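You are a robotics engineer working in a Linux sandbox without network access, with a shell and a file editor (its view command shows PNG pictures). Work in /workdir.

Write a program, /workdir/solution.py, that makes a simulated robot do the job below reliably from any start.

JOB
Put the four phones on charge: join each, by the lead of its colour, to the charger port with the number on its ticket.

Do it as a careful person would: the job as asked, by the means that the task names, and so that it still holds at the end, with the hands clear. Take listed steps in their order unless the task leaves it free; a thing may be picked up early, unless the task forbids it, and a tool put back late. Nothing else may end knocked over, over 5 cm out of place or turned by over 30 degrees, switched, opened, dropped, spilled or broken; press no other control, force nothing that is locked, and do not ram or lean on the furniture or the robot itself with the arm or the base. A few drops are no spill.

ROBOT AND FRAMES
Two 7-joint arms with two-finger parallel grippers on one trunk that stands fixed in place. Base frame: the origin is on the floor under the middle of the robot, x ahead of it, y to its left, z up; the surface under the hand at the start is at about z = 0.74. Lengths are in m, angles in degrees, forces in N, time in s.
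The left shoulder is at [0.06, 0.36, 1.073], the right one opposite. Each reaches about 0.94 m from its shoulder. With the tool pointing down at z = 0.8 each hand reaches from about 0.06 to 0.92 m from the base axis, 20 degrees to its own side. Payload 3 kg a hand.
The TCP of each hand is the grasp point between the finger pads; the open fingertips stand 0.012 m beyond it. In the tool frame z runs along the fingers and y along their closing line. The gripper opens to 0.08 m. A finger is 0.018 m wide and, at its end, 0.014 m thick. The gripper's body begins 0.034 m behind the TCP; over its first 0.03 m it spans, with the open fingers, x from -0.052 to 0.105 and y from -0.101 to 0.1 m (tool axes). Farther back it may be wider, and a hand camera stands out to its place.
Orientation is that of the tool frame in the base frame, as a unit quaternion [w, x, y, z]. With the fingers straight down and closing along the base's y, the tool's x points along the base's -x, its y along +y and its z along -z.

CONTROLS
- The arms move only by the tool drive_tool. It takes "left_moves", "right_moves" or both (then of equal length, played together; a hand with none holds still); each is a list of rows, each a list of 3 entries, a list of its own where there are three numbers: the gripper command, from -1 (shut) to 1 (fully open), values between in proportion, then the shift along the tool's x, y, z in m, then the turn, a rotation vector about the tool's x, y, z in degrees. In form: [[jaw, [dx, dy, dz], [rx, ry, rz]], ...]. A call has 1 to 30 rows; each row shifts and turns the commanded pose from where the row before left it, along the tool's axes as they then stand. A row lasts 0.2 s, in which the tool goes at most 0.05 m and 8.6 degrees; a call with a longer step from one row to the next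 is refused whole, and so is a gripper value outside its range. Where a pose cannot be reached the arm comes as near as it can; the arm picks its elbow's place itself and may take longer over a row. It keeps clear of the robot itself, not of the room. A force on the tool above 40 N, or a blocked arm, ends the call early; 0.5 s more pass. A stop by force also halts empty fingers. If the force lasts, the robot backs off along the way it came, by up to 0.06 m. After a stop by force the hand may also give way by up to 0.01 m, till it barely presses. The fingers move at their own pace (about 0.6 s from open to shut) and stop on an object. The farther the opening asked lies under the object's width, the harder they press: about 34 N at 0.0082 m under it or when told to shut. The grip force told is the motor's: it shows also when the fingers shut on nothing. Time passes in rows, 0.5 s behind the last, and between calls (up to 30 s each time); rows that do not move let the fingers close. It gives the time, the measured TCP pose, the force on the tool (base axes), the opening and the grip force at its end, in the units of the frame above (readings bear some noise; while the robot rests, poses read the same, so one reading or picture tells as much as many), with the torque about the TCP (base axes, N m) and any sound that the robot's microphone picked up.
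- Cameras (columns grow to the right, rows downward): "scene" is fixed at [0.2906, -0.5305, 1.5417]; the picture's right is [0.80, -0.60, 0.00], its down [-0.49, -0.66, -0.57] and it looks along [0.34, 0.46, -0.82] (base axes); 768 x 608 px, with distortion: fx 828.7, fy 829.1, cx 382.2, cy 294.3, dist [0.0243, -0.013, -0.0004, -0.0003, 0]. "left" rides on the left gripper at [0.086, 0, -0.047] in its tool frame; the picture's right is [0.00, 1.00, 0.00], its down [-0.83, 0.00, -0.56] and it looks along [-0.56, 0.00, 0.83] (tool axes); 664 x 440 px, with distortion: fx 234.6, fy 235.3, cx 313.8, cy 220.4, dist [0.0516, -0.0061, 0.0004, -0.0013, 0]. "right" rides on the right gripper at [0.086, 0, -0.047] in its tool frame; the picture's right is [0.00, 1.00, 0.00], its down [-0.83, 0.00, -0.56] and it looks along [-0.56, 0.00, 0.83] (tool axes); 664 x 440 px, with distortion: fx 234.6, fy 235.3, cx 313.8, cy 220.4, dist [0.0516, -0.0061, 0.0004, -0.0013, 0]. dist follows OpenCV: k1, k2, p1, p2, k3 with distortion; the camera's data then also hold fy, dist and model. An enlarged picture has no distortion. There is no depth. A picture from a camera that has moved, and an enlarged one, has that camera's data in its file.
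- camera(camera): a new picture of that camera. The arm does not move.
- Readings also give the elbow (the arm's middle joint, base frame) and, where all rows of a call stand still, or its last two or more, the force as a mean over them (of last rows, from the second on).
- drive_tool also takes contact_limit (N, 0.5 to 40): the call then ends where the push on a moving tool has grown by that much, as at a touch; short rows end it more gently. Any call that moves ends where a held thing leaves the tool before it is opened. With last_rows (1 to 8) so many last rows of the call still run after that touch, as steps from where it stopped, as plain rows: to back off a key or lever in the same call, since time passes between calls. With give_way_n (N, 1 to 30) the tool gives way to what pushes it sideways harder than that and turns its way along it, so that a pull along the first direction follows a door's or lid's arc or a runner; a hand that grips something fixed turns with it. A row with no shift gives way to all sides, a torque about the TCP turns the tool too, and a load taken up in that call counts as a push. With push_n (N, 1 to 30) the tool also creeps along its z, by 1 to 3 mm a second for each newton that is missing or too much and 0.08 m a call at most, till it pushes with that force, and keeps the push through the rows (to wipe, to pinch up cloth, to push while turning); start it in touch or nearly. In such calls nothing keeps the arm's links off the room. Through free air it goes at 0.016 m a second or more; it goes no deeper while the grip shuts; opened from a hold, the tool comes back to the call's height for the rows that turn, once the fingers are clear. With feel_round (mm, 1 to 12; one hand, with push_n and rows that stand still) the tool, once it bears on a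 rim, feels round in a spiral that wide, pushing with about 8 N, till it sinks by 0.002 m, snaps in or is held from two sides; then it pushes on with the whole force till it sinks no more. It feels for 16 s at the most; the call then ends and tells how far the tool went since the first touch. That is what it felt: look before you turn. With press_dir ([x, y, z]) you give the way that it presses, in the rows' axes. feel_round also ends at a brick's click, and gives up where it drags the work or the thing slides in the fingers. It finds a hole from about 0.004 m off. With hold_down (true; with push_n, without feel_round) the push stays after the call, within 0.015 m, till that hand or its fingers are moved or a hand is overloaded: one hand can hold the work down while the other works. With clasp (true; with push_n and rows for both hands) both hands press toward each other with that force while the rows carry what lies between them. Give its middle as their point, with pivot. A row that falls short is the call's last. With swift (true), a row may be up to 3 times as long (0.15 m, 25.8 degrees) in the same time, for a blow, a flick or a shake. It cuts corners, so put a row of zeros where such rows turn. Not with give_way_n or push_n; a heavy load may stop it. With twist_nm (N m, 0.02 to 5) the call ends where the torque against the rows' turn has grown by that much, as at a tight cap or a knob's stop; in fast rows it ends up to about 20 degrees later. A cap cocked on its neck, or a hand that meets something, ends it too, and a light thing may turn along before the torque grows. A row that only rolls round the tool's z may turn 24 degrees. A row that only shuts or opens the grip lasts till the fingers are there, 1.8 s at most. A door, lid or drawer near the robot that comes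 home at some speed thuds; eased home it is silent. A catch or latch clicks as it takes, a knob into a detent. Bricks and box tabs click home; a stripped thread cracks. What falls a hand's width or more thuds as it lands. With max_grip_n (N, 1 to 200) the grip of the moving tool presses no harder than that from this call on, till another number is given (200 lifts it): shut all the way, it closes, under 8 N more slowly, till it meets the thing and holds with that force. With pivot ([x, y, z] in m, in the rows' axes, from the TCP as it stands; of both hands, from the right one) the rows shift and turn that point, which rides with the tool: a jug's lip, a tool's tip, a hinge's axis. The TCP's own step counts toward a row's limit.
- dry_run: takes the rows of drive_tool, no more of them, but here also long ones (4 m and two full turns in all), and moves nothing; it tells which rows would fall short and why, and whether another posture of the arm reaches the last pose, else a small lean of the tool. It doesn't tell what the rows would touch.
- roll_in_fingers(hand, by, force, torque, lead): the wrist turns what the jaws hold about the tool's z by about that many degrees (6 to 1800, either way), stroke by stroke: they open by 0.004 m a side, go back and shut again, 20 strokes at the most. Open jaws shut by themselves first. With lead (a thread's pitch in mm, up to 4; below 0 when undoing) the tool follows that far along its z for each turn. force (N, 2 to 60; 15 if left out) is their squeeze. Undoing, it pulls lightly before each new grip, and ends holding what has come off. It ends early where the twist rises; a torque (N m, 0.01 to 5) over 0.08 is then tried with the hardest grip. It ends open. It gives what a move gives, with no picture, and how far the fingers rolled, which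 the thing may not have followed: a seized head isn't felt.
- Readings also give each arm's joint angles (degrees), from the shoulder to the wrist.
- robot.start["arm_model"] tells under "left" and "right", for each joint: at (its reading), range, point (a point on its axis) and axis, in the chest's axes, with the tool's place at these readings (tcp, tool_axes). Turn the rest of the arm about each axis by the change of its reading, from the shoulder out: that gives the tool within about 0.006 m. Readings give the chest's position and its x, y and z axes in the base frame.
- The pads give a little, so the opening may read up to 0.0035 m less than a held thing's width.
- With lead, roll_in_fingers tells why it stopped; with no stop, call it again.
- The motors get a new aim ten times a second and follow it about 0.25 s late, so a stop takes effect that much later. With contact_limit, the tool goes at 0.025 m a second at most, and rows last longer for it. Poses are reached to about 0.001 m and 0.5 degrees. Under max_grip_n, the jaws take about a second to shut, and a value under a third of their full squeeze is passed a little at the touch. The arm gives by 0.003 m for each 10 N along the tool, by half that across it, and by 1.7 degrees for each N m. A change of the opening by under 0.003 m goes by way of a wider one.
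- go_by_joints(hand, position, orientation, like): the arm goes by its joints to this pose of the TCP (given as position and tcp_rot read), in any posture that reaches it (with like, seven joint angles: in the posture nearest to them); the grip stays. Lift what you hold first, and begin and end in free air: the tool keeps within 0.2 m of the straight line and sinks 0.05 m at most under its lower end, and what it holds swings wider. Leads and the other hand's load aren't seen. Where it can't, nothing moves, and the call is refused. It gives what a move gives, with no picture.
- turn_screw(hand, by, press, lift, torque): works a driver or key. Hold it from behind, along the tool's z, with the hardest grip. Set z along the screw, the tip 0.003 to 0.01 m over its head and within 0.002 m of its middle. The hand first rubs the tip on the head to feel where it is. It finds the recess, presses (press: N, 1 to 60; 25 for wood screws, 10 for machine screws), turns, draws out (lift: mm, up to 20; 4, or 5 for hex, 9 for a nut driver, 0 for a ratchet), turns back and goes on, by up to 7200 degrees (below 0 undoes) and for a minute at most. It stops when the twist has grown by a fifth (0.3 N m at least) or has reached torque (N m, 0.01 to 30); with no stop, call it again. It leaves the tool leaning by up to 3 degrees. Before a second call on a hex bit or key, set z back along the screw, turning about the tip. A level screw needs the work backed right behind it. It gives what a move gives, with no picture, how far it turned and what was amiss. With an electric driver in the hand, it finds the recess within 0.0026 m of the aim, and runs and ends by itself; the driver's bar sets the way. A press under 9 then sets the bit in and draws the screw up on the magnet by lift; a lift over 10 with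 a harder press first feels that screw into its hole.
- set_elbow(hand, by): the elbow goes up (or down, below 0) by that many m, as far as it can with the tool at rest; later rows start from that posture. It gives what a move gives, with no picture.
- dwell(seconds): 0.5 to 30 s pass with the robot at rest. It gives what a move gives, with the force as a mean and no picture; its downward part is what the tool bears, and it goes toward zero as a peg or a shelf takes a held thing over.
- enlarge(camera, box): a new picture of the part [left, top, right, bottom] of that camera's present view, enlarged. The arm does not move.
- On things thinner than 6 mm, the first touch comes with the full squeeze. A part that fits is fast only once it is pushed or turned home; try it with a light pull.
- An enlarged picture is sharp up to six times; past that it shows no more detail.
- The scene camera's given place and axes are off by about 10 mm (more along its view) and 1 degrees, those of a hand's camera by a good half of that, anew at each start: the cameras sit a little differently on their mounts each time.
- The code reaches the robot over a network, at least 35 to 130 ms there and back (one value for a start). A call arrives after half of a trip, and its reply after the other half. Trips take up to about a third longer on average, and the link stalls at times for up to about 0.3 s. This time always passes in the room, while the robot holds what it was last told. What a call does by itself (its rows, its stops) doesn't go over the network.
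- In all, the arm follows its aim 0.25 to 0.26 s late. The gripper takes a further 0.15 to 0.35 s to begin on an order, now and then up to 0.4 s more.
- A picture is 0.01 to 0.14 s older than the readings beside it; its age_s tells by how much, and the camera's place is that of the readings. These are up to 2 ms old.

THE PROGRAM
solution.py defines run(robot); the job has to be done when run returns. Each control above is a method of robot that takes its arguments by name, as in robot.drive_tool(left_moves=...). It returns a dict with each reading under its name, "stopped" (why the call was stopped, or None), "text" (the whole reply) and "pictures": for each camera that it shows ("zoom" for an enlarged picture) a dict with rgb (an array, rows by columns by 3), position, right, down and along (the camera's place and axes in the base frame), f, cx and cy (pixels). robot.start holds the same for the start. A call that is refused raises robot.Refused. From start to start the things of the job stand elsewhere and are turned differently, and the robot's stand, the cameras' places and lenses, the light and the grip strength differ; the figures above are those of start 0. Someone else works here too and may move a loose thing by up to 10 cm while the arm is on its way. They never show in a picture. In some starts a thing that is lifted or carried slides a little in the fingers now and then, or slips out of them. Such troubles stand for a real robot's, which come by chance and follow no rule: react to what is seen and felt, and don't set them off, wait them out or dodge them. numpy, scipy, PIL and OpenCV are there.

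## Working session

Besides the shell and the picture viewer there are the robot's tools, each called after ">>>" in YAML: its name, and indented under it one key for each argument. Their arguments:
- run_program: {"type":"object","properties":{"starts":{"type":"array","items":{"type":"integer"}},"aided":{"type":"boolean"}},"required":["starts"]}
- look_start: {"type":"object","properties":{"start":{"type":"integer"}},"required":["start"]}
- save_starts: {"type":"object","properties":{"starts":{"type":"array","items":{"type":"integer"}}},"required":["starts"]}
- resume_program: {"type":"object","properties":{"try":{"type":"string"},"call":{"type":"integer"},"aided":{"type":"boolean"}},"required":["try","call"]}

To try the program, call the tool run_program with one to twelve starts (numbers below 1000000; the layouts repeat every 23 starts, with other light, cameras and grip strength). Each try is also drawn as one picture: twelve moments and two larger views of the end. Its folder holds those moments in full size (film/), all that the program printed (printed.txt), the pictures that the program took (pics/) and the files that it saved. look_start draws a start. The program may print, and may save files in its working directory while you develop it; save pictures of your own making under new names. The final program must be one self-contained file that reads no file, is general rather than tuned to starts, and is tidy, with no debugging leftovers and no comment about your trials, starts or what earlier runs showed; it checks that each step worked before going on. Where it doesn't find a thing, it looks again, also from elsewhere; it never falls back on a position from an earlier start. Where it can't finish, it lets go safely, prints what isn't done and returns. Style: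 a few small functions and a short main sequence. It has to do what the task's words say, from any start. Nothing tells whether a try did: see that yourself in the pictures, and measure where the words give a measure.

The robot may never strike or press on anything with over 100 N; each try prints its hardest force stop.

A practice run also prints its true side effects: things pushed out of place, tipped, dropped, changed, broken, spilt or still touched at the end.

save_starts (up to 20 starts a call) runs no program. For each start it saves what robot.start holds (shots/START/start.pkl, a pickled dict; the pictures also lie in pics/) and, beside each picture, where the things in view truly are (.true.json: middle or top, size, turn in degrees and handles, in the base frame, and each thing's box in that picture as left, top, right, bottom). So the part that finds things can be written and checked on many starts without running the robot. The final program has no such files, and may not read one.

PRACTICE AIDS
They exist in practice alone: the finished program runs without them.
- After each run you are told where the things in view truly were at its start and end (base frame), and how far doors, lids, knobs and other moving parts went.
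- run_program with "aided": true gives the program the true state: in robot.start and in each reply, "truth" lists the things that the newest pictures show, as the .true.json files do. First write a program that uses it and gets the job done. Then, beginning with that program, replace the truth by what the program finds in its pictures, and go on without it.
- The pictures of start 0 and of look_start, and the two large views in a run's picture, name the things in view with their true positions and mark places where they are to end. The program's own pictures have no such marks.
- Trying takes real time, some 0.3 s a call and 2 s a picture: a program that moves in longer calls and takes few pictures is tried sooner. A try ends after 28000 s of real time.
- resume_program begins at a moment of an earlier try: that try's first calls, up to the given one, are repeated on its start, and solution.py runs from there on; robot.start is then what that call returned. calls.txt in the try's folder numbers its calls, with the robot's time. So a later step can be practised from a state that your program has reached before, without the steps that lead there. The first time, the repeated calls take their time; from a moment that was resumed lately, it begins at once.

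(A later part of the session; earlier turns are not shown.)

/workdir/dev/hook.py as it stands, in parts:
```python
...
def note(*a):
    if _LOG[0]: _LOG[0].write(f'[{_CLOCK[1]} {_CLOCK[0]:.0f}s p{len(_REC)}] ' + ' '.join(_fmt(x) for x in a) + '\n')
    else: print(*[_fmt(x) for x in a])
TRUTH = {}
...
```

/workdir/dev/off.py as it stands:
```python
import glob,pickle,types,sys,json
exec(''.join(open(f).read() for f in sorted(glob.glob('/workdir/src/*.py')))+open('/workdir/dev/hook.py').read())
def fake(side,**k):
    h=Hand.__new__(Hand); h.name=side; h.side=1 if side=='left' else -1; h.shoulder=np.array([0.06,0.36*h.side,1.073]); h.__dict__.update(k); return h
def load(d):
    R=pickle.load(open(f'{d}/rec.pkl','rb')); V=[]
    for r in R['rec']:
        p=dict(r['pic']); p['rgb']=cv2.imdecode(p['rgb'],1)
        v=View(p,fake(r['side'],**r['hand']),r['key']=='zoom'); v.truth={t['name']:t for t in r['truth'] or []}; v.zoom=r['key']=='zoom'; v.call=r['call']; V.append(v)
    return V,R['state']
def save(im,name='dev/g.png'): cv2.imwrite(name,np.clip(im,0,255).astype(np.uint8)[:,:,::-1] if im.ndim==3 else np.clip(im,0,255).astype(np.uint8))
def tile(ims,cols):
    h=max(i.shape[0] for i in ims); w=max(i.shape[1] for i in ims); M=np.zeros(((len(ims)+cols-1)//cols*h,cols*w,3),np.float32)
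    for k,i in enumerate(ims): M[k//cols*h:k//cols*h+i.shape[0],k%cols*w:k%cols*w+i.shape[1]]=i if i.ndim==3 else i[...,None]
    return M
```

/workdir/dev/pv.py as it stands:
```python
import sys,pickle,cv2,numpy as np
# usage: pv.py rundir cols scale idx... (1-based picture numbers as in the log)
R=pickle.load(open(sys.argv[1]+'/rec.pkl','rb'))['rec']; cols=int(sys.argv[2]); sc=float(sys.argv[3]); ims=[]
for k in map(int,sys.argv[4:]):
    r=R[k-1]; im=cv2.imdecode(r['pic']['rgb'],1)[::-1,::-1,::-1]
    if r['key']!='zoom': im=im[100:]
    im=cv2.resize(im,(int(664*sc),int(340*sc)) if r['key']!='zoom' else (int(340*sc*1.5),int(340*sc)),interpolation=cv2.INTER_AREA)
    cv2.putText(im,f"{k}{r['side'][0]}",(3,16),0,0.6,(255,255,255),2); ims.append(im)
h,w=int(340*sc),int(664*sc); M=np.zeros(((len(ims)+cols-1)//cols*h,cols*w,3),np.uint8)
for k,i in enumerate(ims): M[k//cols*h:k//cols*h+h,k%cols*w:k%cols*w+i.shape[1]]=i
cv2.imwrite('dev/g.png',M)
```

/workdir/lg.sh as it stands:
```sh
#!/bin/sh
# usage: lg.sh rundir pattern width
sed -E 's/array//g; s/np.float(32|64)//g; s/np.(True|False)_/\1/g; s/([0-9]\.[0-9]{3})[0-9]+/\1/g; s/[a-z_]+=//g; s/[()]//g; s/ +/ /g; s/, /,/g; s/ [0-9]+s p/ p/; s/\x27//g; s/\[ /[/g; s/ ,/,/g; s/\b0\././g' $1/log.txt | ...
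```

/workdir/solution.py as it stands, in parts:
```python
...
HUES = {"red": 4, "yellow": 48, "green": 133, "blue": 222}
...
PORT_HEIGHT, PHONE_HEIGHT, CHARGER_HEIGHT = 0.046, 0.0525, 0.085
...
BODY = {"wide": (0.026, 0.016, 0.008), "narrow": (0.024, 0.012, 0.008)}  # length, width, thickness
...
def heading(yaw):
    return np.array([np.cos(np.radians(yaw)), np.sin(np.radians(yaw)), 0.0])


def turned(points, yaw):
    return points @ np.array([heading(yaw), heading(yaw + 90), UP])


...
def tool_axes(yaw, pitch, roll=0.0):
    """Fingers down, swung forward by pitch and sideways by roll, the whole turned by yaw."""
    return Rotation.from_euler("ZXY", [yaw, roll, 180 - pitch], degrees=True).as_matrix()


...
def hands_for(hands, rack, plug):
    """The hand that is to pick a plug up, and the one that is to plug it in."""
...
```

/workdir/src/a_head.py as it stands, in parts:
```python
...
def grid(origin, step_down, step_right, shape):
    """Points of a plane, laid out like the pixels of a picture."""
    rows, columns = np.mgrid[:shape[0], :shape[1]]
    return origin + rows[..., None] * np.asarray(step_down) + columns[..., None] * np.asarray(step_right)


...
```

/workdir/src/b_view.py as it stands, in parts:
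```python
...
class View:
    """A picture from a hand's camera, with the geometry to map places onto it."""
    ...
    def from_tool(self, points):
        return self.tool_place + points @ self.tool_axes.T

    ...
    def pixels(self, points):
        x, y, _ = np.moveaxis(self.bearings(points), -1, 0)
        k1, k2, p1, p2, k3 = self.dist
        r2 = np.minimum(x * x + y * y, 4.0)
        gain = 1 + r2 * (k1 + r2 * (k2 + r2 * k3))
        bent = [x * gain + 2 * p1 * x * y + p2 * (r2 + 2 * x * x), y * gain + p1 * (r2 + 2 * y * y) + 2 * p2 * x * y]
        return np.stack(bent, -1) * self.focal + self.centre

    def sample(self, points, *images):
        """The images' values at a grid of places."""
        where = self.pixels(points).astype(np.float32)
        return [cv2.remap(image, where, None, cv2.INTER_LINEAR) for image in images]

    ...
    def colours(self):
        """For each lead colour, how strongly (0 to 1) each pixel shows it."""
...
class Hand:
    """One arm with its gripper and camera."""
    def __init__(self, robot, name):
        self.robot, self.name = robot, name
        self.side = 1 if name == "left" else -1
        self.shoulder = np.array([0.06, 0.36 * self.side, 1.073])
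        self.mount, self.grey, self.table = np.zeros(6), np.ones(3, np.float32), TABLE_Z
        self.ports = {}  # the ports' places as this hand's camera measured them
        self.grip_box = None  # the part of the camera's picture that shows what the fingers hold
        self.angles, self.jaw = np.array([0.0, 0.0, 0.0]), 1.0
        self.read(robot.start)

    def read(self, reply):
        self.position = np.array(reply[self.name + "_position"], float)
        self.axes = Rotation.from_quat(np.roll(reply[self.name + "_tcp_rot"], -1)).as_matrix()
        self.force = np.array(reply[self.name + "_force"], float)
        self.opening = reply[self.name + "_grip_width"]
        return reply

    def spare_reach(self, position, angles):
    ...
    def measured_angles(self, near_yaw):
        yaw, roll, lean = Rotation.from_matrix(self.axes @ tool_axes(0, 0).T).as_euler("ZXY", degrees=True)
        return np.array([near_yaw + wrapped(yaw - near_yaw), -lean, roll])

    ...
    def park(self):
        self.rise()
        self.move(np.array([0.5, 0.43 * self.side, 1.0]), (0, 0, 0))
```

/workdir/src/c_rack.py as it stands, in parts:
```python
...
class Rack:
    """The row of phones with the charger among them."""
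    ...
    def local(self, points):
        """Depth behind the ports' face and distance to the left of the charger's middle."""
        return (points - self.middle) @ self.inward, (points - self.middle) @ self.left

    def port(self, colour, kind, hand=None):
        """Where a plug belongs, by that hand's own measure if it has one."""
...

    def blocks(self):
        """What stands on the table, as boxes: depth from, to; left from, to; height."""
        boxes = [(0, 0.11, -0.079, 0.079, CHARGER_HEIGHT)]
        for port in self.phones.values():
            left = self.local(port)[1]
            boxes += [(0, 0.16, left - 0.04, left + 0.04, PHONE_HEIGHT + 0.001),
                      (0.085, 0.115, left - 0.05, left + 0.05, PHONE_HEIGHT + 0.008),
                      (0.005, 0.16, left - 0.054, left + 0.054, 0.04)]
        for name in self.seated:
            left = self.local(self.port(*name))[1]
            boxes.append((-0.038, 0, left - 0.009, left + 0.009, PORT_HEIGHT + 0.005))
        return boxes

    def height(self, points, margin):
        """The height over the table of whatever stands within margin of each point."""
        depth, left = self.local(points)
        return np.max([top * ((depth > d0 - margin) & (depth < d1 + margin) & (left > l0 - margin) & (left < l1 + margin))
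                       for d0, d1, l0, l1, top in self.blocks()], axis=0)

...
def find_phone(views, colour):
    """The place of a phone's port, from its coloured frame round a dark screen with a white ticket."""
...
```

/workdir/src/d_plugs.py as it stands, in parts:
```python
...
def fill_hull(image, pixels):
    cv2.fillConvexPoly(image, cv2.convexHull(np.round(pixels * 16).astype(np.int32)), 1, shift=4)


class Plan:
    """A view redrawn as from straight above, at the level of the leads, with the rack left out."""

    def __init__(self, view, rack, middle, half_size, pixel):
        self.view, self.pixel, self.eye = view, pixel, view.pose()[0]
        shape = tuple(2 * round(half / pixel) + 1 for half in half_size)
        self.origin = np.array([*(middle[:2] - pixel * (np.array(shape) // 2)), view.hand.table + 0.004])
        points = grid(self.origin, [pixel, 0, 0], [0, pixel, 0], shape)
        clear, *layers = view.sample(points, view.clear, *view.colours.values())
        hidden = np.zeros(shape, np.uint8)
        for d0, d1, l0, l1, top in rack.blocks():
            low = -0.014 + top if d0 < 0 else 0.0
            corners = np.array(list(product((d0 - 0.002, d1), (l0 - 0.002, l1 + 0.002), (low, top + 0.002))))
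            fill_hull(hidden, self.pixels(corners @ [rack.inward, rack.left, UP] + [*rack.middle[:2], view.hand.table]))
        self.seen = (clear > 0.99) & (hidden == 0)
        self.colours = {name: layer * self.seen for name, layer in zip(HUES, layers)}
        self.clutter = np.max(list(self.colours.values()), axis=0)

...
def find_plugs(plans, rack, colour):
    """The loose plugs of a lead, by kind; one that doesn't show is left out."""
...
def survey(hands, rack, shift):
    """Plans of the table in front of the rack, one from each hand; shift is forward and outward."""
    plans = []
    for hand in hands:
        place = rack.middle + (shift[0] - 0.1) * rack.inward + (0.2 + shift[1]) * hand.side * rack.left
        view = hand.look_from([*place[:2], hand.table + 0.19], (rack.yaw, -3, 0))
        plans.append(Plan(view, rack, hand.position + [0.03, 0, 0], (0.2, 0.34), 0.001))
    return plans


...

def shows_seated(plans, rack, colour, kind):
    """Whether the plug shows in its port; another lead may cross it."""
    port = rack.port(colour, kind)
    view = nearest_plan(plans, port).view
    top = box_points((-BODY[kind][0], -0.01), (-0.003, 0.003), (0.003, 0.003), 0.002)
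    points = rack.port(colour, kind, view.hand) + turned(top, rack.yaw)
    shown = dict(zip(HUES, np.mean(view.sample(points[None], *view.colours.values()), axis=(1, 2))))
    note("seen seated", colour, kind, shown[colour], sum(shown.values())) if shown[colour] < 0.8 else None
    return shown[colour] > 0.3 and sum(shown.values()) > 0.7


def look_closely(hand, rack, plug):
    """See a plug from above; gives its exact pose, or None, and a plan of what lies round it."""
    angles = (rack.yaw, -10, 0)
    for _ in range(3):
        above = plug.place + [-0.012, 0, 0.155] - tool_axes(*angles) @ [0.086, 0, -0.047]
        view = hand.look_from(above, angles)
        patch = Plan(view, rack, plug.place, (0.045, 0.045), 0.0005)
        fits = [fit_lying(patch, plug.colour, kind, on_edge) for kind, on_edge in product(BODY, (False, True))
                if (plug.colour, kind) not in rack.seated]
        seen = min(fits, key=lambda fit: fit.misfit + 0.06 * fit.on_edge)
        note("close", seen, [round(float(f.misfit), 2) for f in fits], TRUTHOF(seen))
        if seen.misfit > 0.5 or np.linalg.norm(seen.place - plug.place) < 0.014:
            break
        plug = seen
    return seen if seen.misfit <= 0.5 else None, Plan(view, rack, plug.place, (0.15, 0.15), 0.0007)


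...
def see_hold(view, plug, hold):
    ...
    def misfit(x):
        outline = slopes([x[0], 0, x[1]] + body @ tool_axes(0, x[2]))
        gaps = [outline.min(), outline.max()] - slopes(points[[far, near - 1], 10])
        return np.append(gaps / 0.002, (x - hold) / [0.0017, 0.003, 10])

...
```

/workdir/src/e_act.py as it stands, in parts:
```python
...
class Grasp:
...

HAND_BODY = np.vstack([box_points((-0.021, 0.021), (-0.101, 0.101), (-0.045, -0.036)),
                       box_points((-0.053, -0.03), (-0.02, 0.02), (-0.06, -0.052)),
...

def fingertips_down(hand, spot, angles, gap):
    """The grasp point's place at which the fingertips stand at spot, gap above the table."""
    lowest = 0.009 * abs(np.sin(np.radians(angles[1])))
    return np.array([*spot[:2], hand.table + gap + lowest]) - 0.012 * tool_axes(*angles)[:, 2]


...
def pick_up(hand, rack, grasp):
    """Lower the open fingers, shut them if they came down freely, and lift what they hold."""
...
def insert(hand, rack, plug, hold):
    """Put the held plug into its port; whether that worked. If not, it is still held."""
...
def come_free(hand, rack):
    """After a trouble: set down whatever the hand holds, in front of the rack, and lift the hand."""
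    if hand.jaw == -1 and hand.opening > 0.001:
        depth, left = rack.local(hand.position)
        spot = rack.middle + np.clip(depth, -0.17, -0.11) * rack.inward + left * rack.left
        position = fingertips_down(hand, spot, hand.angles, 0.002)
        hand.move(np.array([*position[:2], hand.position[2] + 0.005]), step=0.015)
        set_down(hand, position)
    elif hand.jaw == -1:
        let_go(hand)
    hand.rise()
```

```bash
cd /workdir && ls shots/0 shots/0/pics && cat > dev/t6.py <<'E'
exec(open('dev/off.py').read())
L={}
for s in range(23):
    st=pickle.load(open(f'shots/{s}/start.pkl','rb'))
    T={}
    for f in glob.glob(f'shots/{s}/pics/*.true.json'):
        j=json.load(open(f)); j=j if isinstance(j,list) else j.get('things',j)
        for t in j: T[t['name']]=t
    vs=[]
    for k in ('scene','left','right'):
        h=fake('left',mount=np.zeros(6),grey=np.ones(3,np.float32),position=0,axes=0,table=.74)
        v=View(st['pictures'][k],h,k=='scene')
        pts=grid(np.array([0.56,-0.25,.74]),[.005,0,0],[0,.005,0],(24,100)); rgb,cl=v.sample(pts,v.rgb,v.clear)
        if (cl>.99).sum()<50: continue
        h.grey=np.median(rgb[cl>.99],0); vs.append(v)
    est=[]
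    for c,o in dict(red=.2475,yellow=.143,blue=-.143,green=-.2475).items():
        try: est.append(find_phone(vs,c)[:2]-[0,o])
        except Trouble: pass
    m=np.median(est,0) if est else np.array([np.nan]*2)
    row=f'{s:2d} x={m[0]:.2f} c={m[1]:+.2f} '
    for c in ('blue','red','green','yellow'):
        row+=' '+c[0].upper()
        for k in ('wide','narrow'):
            t=T.get(f'{k} {c} plug')
            row+=' %4d,%4d,%3d'%((t['centre'][0]-.76)*1000,(t['centre'][1]-m[1])*1000,t['yaw']+90) if t and est else '      ?       '
    print(row)
E
python dev/t6.py
```

```text
shots/0:
pics
start.pkl

shots/0/pics:
000_left.json
000_left.png
000_left.true.json
000_right.json
000_right.png
000_right.true.json
000_scene.json
000_scene.png
000_scene.true.json
 0 x=0.77 c=-0.04  B -112, 328,-17 -130, 275,-17 R  -61, 152,-36  -94, 106,-36 G -128, -48, 37  -72, -90, 34 Y  -69,-217,-21 -103,-271,-23
 1 x=0.76 c=-0.09  B  -92, 252,  7  -86, 196,  7 R  -63, 109,  3  -61,  53,  3 G  -94, -90,  4 -106,-160, -5 Y -111,-270,-17 -128,-324,-16
 2 x=0.77 c=-0.04  B  -41, 340, 12  -30, 285, 12 R  -60, 104,-10  -70,  49,-10 G  -79, -29, 22  -59, -81, 22 Y   43,-344,-23   21,-395,-23
 3 x=0.77 c=-0.04  B  -43, 319, -9  -52, 264, -9 R  -75,  59,-36 -108,  14,-36 G  -71, -62, 18  -54,-115, 18 Y   -1,-354, 31   28,-401, 31
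 4 x=0.76 c=-0.03  B    9, 331,-24  -14, 280,-24 R  -97, 167, 18  -71, 114, 19 G -101, -40,-38 -139, -88,-37 Y  -10,-303, 35   22,-349, 35
 5 x=0.77 c=-0.04  B   42, 383,-33   12, 336,-33 R  -88,  71,-15 -103,  17,-15 G  -59, -41,-18  -76, -94,-18 Y  -30,-222, 13  -18,-277, 13
 6 x=0.76 c=-0.10  B  -47, 345,-15  -62, 291,-15 R -127,  89, 24 -103,  38, 24 G  -48, -53,-31  -76,-102,-31 Y  -33,-183,-37  -67,-227,-37
 7 x=0.76 c=-0.04  B -118, 271,  7 -111, 216,  7 R  -52,  54,  9  -43,   0,  9 G  -69, -49,-30 -100, -97,-31 Y  -16,-180,  5  -12,-236,  5
 8 x=0.75 c=-0.04  B  -57, 299, 20  -38, 247, 20 R  -71,  74, 19  -53,  21, 19 G -136, -88, 35 -103,-134, 35 Y   73,-325, -3   70,-381, -3
 9 x=0.77 c=-0.09  B -104, 373, 17 -113, 305, 11 R  -50, 162,-37  -84, 121,-36 G  -46, -92,  4  -42,-148,  4 Y  -78,-213,-22 -105,-260,-28
10 x=0.76 c=-0.04  B -146, 277, 30 -118, 234, 28 R  -89, 112,-29 -117,  63,-29 G  -16,-144,  5  -12,-200,  5 Y  -71,-249,-18 -101,-294,-19
11 x=0.76 c=-0.04  B  -89, 277,  3  -86, 222,  2 R  -90, 166, 32  -61, 119, 32 G  -90, -76,-23 -112,-128,-23 Y  -85,-308, 37  -53,-353, 37
12 x=0.77 c=-0.04  B  -72, 262,  0  -75, 194,  2 R -123,  77,-38 -159,  33,-38 G -124, -36, 26  -99, -86, 26 Y   63,-363,-13   51,-418,-13
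13 x=0.78 c=-0.04  B  -72, 248,  6  -67, 193,  6 R  -77, 143, 37  -45,  98, 37 G  -77,  18,  3  -74, -37,  3 Y -130,-222, -2 -132,-278, -2
14 x=0.77 c=-0.09  B  -68, 403, -3  -71, 347, -3 R  -50, 178,  7  -43, 123,  7 G  -77,  30, 14  -64, -23, 15 Y   85,-340,-16   69,-394,-16
15 x=0.77 c=-0.10  B  -48, 319,-28  -74, 270,-28 R  -75, 129,-17  -92,  76,-17 G  -59,-120,  3  -57,-176,  3 Y  -17,-322,  6  -11,-378,  6
16 x=0.76 c=-0.02  B  -60, 293,  4  -56, 237,  4 R -117,  89, 21  -94,  41, 23 G  -45, -72,-30  -74,-120,-31 Y  -49,-324,-36  -81,-371,-36
17 x=0.76 c=-0.09  B  -31, 298,-24  -55, 247,-24 R  -76, 167, 17  -61, 114, 16 G  -82, -28, -9  -92, -84, -9 Y  -78,-332,-14  -91,-386,-14
18 x=0.76 c=-0.04  B   28, 393,  8   35, 338,  8 R  -67, 188, 18  -50, 134, 18 G  -98, -34,  2  -97, -90,  2 Y -137,-235,  9 -128,-291,  9
19 x=0.77 c=-0.14  B -154, 368, 38 -120, 324, 38 R -102, 122, 17  -86,  68, 17 G  -62,-110,-34  -92,-156,-34 Y  -42,-248,-32  -71,-296,-32
20 x=0.77 c=-0.05  B -169, 322, 33 -139, 275, 33 R  -35, 157, 32  -11, 110, 33 G  -49,  64,  8  -41,   8,  8 Y   17,-344,-28   -9,-392,-28
21 x=0.75 c=-0.04  B  -56, 333,-14  -71, 279,-15 R  -33, 217, -1  -34, 162, -1 G  -45,-149, 15  -31,-203, 15 Y -148,-264, 24 -124,-316, 25
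22 x=0.77 c=+0.06  B -132, 288, 39  -96, 245, 39 R  -77,  58, 31  -51,  10, 30 G  -44, -77, -6  -52,-132, -8 Y  -91,-310,-26 -117,-361,-26
```

```bash
cd /workdir && cat > dev/tl.py <<'E'
import sys,pickle
R=pickle.load(open(sys.argv[1]+'/rec.pkl','rb'))['rec']
for name in sys.argv[2:]:
    last=None; out=[]
    for i,r in enumerate(R):
        for t in r['truth'] or []:
            if t['name']==name+' plug':
                cur=(*t['centre'],t['yaw'],t['tilt'])
                if cur!=last and cur[0]>0.735: out.append(f'p{i+1}:{cur}')
                last=cur
    print(name,' '.join(out)[:900])
E
python dev/tl.py runs/012_start1 "wide red" "narrow red"; python dev/tl.py runs/012_start2 "wide blue" "narrow green"; python dev/tl.py runs/012_start0 "narrow yellow"; ./lg.sh runs/012_start2 "heard"; ./lg.sh runs/012_start0 heard; python dev/pv.py runs/012_start1 3 0.8 25 28 38 40 44 46 49 51 52; cp dev/g.png dev/g2.png;  python dev/pv.py runs/012_start2 3 0.8 35 39 45 48 49 50 80 81 84
```

```text
wide red p23:(0.747, -0.072, 0.786, -90.0, 89) p26:(0.745, -0.071, 0.784, -93.0, 96) p29:(0.745, -0.073, 0.787, -87.0, 86) p30:(0.745, -0.073, 0.787, -87.0, 87) p50:(0.745, -0.071, 0.787, -92.0, 88)
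narrow red p30:(0.747, 0.157, 0.786, -90.0, 90)
wide blue p39:(0.747, 0.014, 0.786, -90.0, 89) p78:(0.747, 0.014, 0.786, -90.0, 90) p104:(0.746, 0.012, 0.787, -82.0, 87) p105:(0.746, 0.012, 0.787, -84.0, 88) p106:(0.746, 0.012, 0.787, -85.0, 88) p131:(0.746, 0.013, 0.786, -85.0, 88) p136:(0.746, 0.013, 0.786, -86.0, 89) p146:(0.746, 0.013, 0.786, -85.0, 89) p148:(0.746, 0.013, 0.786, -85.0, 90) p183:(0.746, 0.013, 0.786, -86.0, 90)
narrow green p35:(0.747, -0.287, 0.786, -90.0, 91) p56:(0.747, -0.287, 0.786, -90.0, 90) p61:(0.785, -0.231, 0.796, -131.0, 75) p62:(0.741, -0.202, 0.745, -16.0, 90) p100:(0.742, -0.201, 0.746, -17.0, 80) p101:(0.741, -0.202, 0.744, -15.0, 90) p132:(0.747, -0.287, 0.786, -90.0, 91) p137:(0.747, -0.287, 0.786, -90.0, 90) p146:(0.746, -0.286, 0.791, -94.0, 75) p147:(0.745, -0.285, 0.787, -95.0, 85) p148:(0.745, -0.286, 0.786, -94.0, 90) p150:(0.745, -0.29, 0.786, -80.0, 90) p152:(0.745, -0.289, 0.786, -82.0, 90) p153:(0.745, -0.289, 0.786, -83.0, 90) p154:(0.745, -0.29, 0.785, -82.0, 93) p155:(0.745, -0.289, 0.785, -85.0, 92) p156:(0.745, -0.288, 0.785, -86.0, 92) p163:(0.745, -0.288, 0.784, -86.0, 97) p166:(0.745, -0.288, 0.784, -86.0, 96) p169:(0.744, -0.29, 0.784, -82.0, 95) p172:(0.744, -0.289, 0.784, -83.0, 95) p180:(0.744, -0.289, 0.785, -83.0, 95) p183:(0.744, -0.289, 0.785, -83.0, 94) p198:(0.7
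narrow yellow p48:(0.747, 0.103, 0.786, -90.0, 89) p52:(0.747, 0.103, 0.786, -90.0, 90) p75:(0.747, 0.103, 0.786, -90.0, 91) p82:(0.745, 0.095, 0.786, -62.0, 91) p88:(0.745, 0.095, 0.785, -62.0, 92) p98:(0.745, 0.095, 0.785, -63.0, 92) p141:(0.745, 0.095, 0.785, -62.0, 92)
[289 p58] TEXT [heard: pop]
[452 p81] TEXT [heard: pop]
```

View /workdir/dev/g2.png

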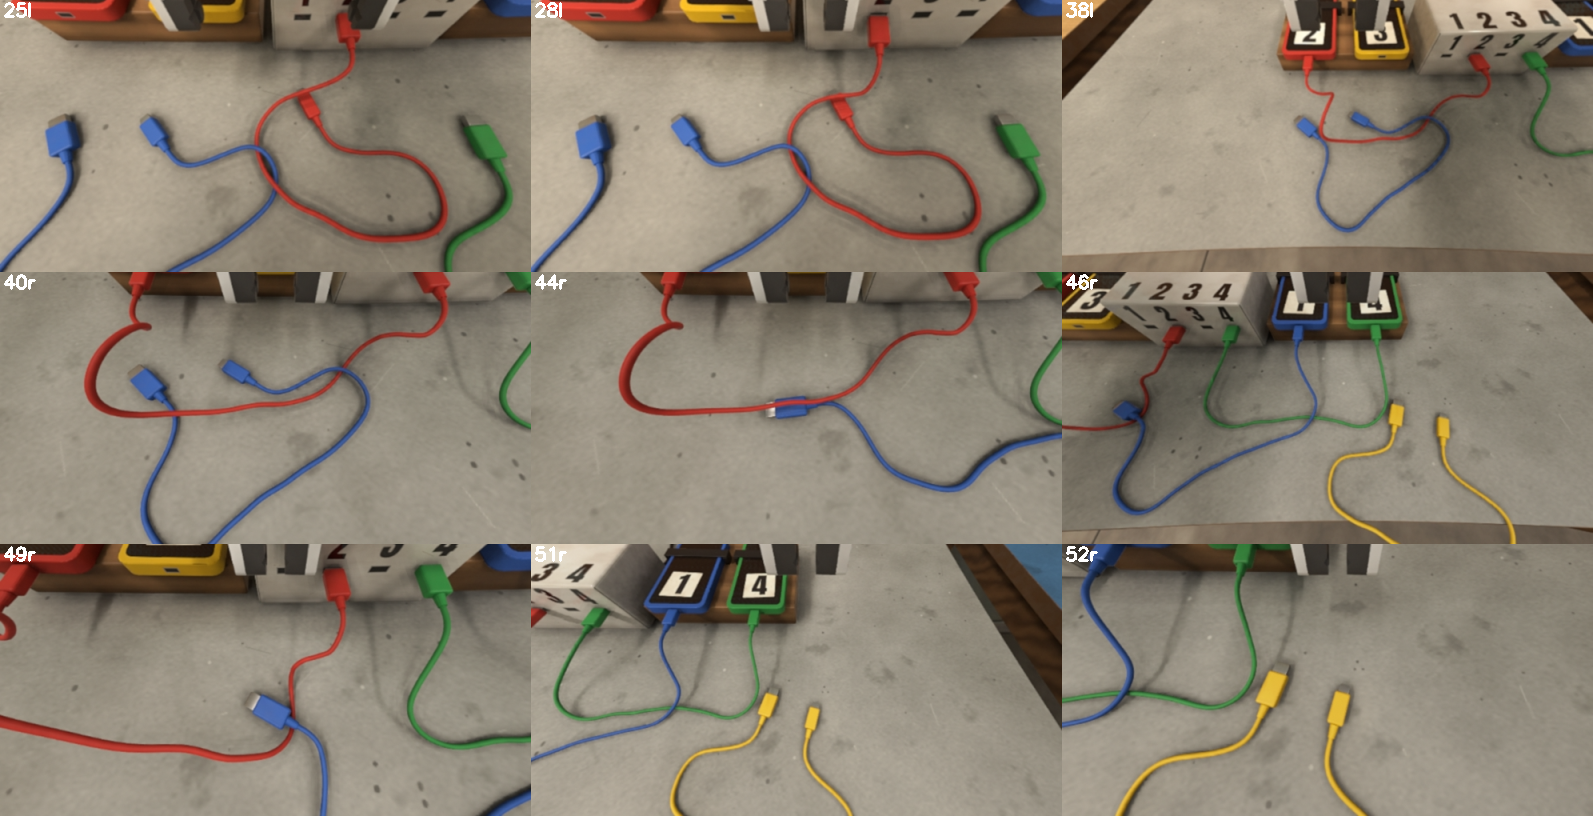

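View /workdir/dev/g.png

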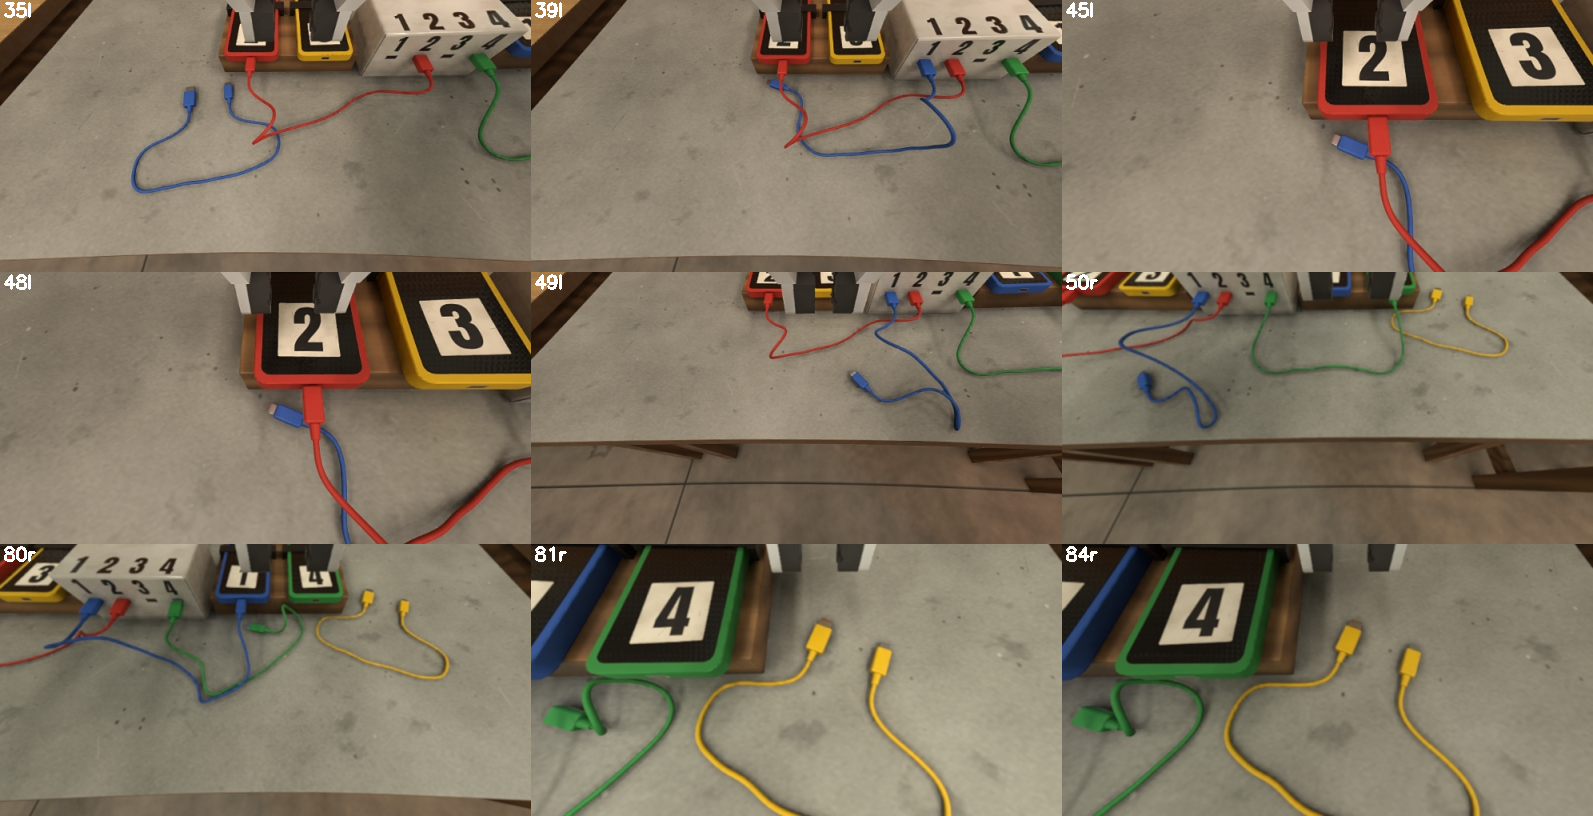

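```bash
cd /workdir
python - <<'E'
s=open('src/b_view.py').read()
s=s.replace('''        self.opening = reply[self.name + "_grip_width"]
''','''        self.opening = reply[self.name + "_grip_width"]
        self.heard_pop |= "pop" in reply["text"].partition("heard")[2]
''')
s=s.replace('''        self.read(robot.start)''','''        self.heard_pop = False  # the sound of a plug leaving its port
        self.read(robot.start)''')
open('src/b_view.py','w').write(s)

s=open('src/c_rack.py').read()
a=s.index("    def blocks(self)"); b=s.index("    def height(")
s=s[:a]+'''    def box_of(self, colour, kind=None):
        """A phone or a seated plug as a box: depth from, to; left from, to; height from, to."""
        left = self.local(self.port(colour, kind or "narrow"))[1]
        if kind:
            return -0.038, 0, left - 0.009, left + 0.009, PORT_HEIGHT - 0.006, PORT_HEIGHT + 0.007
        return 0, 0.16, left - 0.04, left + 0.04, PORT_HEIGHT - 0.008, PHONE_HEIGHT

    def boxes(self):
        """All that stands on the table."""
        boxes = [(0, 0.11, -0.079, 0.079, 0, CHARGER_HEIGHT)] + [self.box_of(*name) for name in self.seated]
        for colour in self.phones:
            _, _, right, left, _, top = phone = self.box_of(colour)
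            strap = (0.085, 0.115, right - 0.01, left + 0.01, 0, top + 0.007)
            boxes += [phone, strap, (0.005, 0.16, right - 0.014, left + 0.014, 0, 0.04)]
        return boxes

'''+s[b:]
s=s.replace("for d0, d1, l0, l1, top in self.blocks()]","for d0, d1, l0, l1, _, top in self.boxes()]")
open('src/c_rack.py','w').write(s)

s=open('src/d_plugs.py').read()
a=s.index("        hidden = np.zeros(shape, np.uint8)"); b=s.index("        self.clutter =")
s=s[:a]+'''        self.seen, self.colours = clear > 0.99, {}
        for colour, layer in zip(HUES, layers):
            hidden = np.zeros(shape, np.uint8)
            for kind in [None] + [kind for kind in BODY if (colour, kind) in rack.seated]:
                corners = np.array(list(product(*np.reshape(rack.box_of(colour, kind), (3, 2)) + [-0.003, 0.003])))
                fill_hull(hidden, self.pixels(turned(corners, rack.yaw) + [*rack.middle[:2], view.hand.table]))
            self.colours[colour] = layer * (clear > 0.99) * (hidden == 0)
            self.seen &= hidden == 0
'''+s[b:]
s=s.replace("with the rack left out","without the phones and seated plugs")
a=s.index("def shows_seated("); b=s.index("def look_closely(")
s=s[:a]+s[b:]
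s=s.replace('''    plans = []
    for hand in hands:
        place = rack.middle + (shift''','''    plans = []
    for hand in sorted(hands, key=lambda hand: hand.side * rack.local(hand.position)[1]):
        place = rack.middle + (shift''')
s=s.replace("[0.0017, 0.003, 10]","[0.002, 0.005, 10]")
open('src/d_plugs.py','w').write(s)

s=open('src/e_act.py').read()
s=s.replace("(-0.045, -0.036)","(-0.044, -0.034)")
s=s.replace('''def fingertips_down(hand, spot, angles, gap):
    """The grasp point's place at which the fingertips stand at spot, gap above the table."""
    lowest = 0.009 * abs(np.sin(np.radians(angles[1])))
''','''def fingertips_down(hand, spot, angles, opening, gap):
    """The grasp point's place at which the fingertips stand at spot, gap above the table."""
    lowest = np.abs(tool_axes(*angles)[2, :2]) @ [0.009, opening / 2 + 0.014]
''')
open('src/e_act.py','w').write(s)
E
cat > dev/exp_head.py <<'E'
def restore(robot, rundir, seated=()):
    R = _pk.load(open(f'/workdir/runs/{rundir}/rec.pkl', 'rb'))
    hands = [Hand(robot, 'left'), Hand(robot, 'right')]
    rack = Rack(**R['state']['rack']); rack.seated = set(seated)
    for h, ports in zip(hands, R['state']['ports']):
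        r = [r for r in R['rec'] if r['side'] == h.name][-1]
        h.mount, h.grey, h.table, h.ports = r['hand']['mount'], r['hand']['grey'], r['hand']['table'], ports
        r = [r for r in R['rec'] if r['side'] == h.name and r['key'] != 'zoom'][-1]
        p = dict(r['pic']); p['rgb'] = cv2.imdecode(p['rgb'], 1); v = View(p, h); v.tool_place, v.tool_axes = r['hand']['position'], r['hand']['axes']
        column, row = v.pixels(v.from_tool(np.array([-0.002, 0, 0.009]))).astype(int).tolist()
        h.grip_box = [column - 66, row - 44, column + 66, row + 44]
        h.angles = h.measured_angles(0); h.jaw = min(1, h.opening / 0.04 - 1)
    _STATE['rack'] = dict(rack.__dict__); _STATE['ports'] = [h.ports for h in hands]
    return hands, rack
def TT(name):
    t = TRUTH.get(f'{name[1]} {name[0]} plug'); return t and (t['centre'], t['yaw'] + 90, t['tilt'], t['foot_top_z'])
E
cat > mkx.sh <<'E'
cat src/*.py dev/hook.py dev/exp_head.py $1 > solution.py; python3 -c "import ast;ast.parse(open('solution.py').read())"
E
cat > dev/x1.py <<'E'
def _run(robot):
    hands, rack = restore(robot, '012_start0')
    plans = survey(hands, rack, (0, 0))
    for name, pitch, roll, gap in ((('green','wide'),10,0,.0046),(('green','narrow'),10,0,.0046),(('red','narrow'),3,0,.0046),(('red','wide'),10,7,.0008),(('blue','wide'),17,0,.0046),(('yellow','narrow'),10,-7,.0008)):
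      try:
        plans = survey(hands, rack, (0, 0))
        plug = find_plugs(plans, rack, name[0])[name[1]]
        hand = hands_for(hands, rack, plug)[0]; hands[hand is hands[0]].park()
        w = BODY[plug.kind][1]; angles = (plug.yaw, pitch, roll)
        pos = fingertips_down(hand, plug.place - 0.003 * heading(plug.yaw), angles, w + .007, gap)
        x, _, z = (plug.place - pos) @ tool_axes(*angles)
        g = Grasp(0, pos, angles, w, w + .007, plug.yaw, 0.003, np.zeros(3), np.array([x, z, pitch]))
        note('==', name, pitch, roll, gap)
        pick_up(hand, rack, g)
        if not insert(hand, rack, plug, g.hold): come_free(hand, rack)
      except Trouble as t:
        note('TROUBLE', t); come_free(hand, rack)
E
sed -i 's/fingertips_down(hand, spot, hand.angles, 0.002)/fingertips_down(hand, spot, hand.angles, hand.opening, 0.002)/' src/e_act.py
sh mkx.sh dev/x1.py; python - <<'E'
import pickle
print([k for k in pickle.load(open('/workdir/shots/0/start.pkl','rb'))])
E
```

```text
['stopped', 'text', 'clock', 'left_position', 'left_tcp_rot', 'left_force', 'left_wrist_torque', 'left_grip_width', 'left_gripper_force', 'left_joint angles', 'left_elbow', 'right_position', 'right_tcp_rot', 'right_force', 'right_wrist_torque', 'right_grip_width', 'right_gripper_force', 'right_joint angles', 'right_elbow', 'chest position', 'chest axes', 'pictures', 'arm_model']
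```

>>> run_program:
  starts: [0]
  aided: true

```text
start 0: the program ran to its end; ended at 239 s after 177 calls; force stops 0; side effects: none; picture: runs/013_start0/film.png
truly, at the start (base frame, m): red charging lead middle [0.616, 0.138, 0.742]; wide red plug middle [0.699, 0.113, 0.744], turned -126.0 degrees; narrow red plug middle [0.665, 0.067, 0.744], turned -126.0 degrees; yellow charging lead middle [0.597, -0.253, 0.743]; wide yellow plug middle [0.691, -0.257, 0.745], turned -111.0 degrees; narrow yellow plug middle [0.656, -0.311, 0.744], turned -113.0 degrees; blue charging lead middle [0.56, 0.287, 0.741]; wide blue plug middle [0.647, 0.289, 0.744], turned -107.0 degrees; narrow blue plug middle [0.63, 0.236, 0.744], turned -107.0 degrees; green charging lead middle [0.594, -0.161, 0.743]; wide green plug middle [0.632, -0.088, 0.744], turned -53.0 degrees; narrow green plug middle [0.688, -0.13, 0.744], turned -56.0 degrees
truly, at the end (base frame, m): red charging lead middle [0.692, -0.012, 0.764]; wide red plug middle [0.747, -0.023, 0.785], turned -90.0 degrees; narrow red plug middle [0.656, 0.041, 0.747], turned 31.0 degrees; yellow charging lead middle [0.609, -0.087, 0.747]; wide yellow plug middle [0.682, -0.276, 0.745], turned -128.0 degrees; narrow yellow plug middle [0.613, 0.096, 0.746], turned -172.0 degrees; blue charging lead middle [0.632, 0.132, 0.756]; wide blue plug middle [0.747, 0.014, 0.787], turned -90.0 degrees; narrow blue plug middle [0.63, 0.216, 0.744], turned -73.0 degrees; green charging lead middle [0.669, -0.162, 0.757]; wide green plug middle [0.747, -0.094, 0.786], turned -90.0 degrees; narrow green plug middle [0.747, -0.288, 0.786], turned -90.0 degrees
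```

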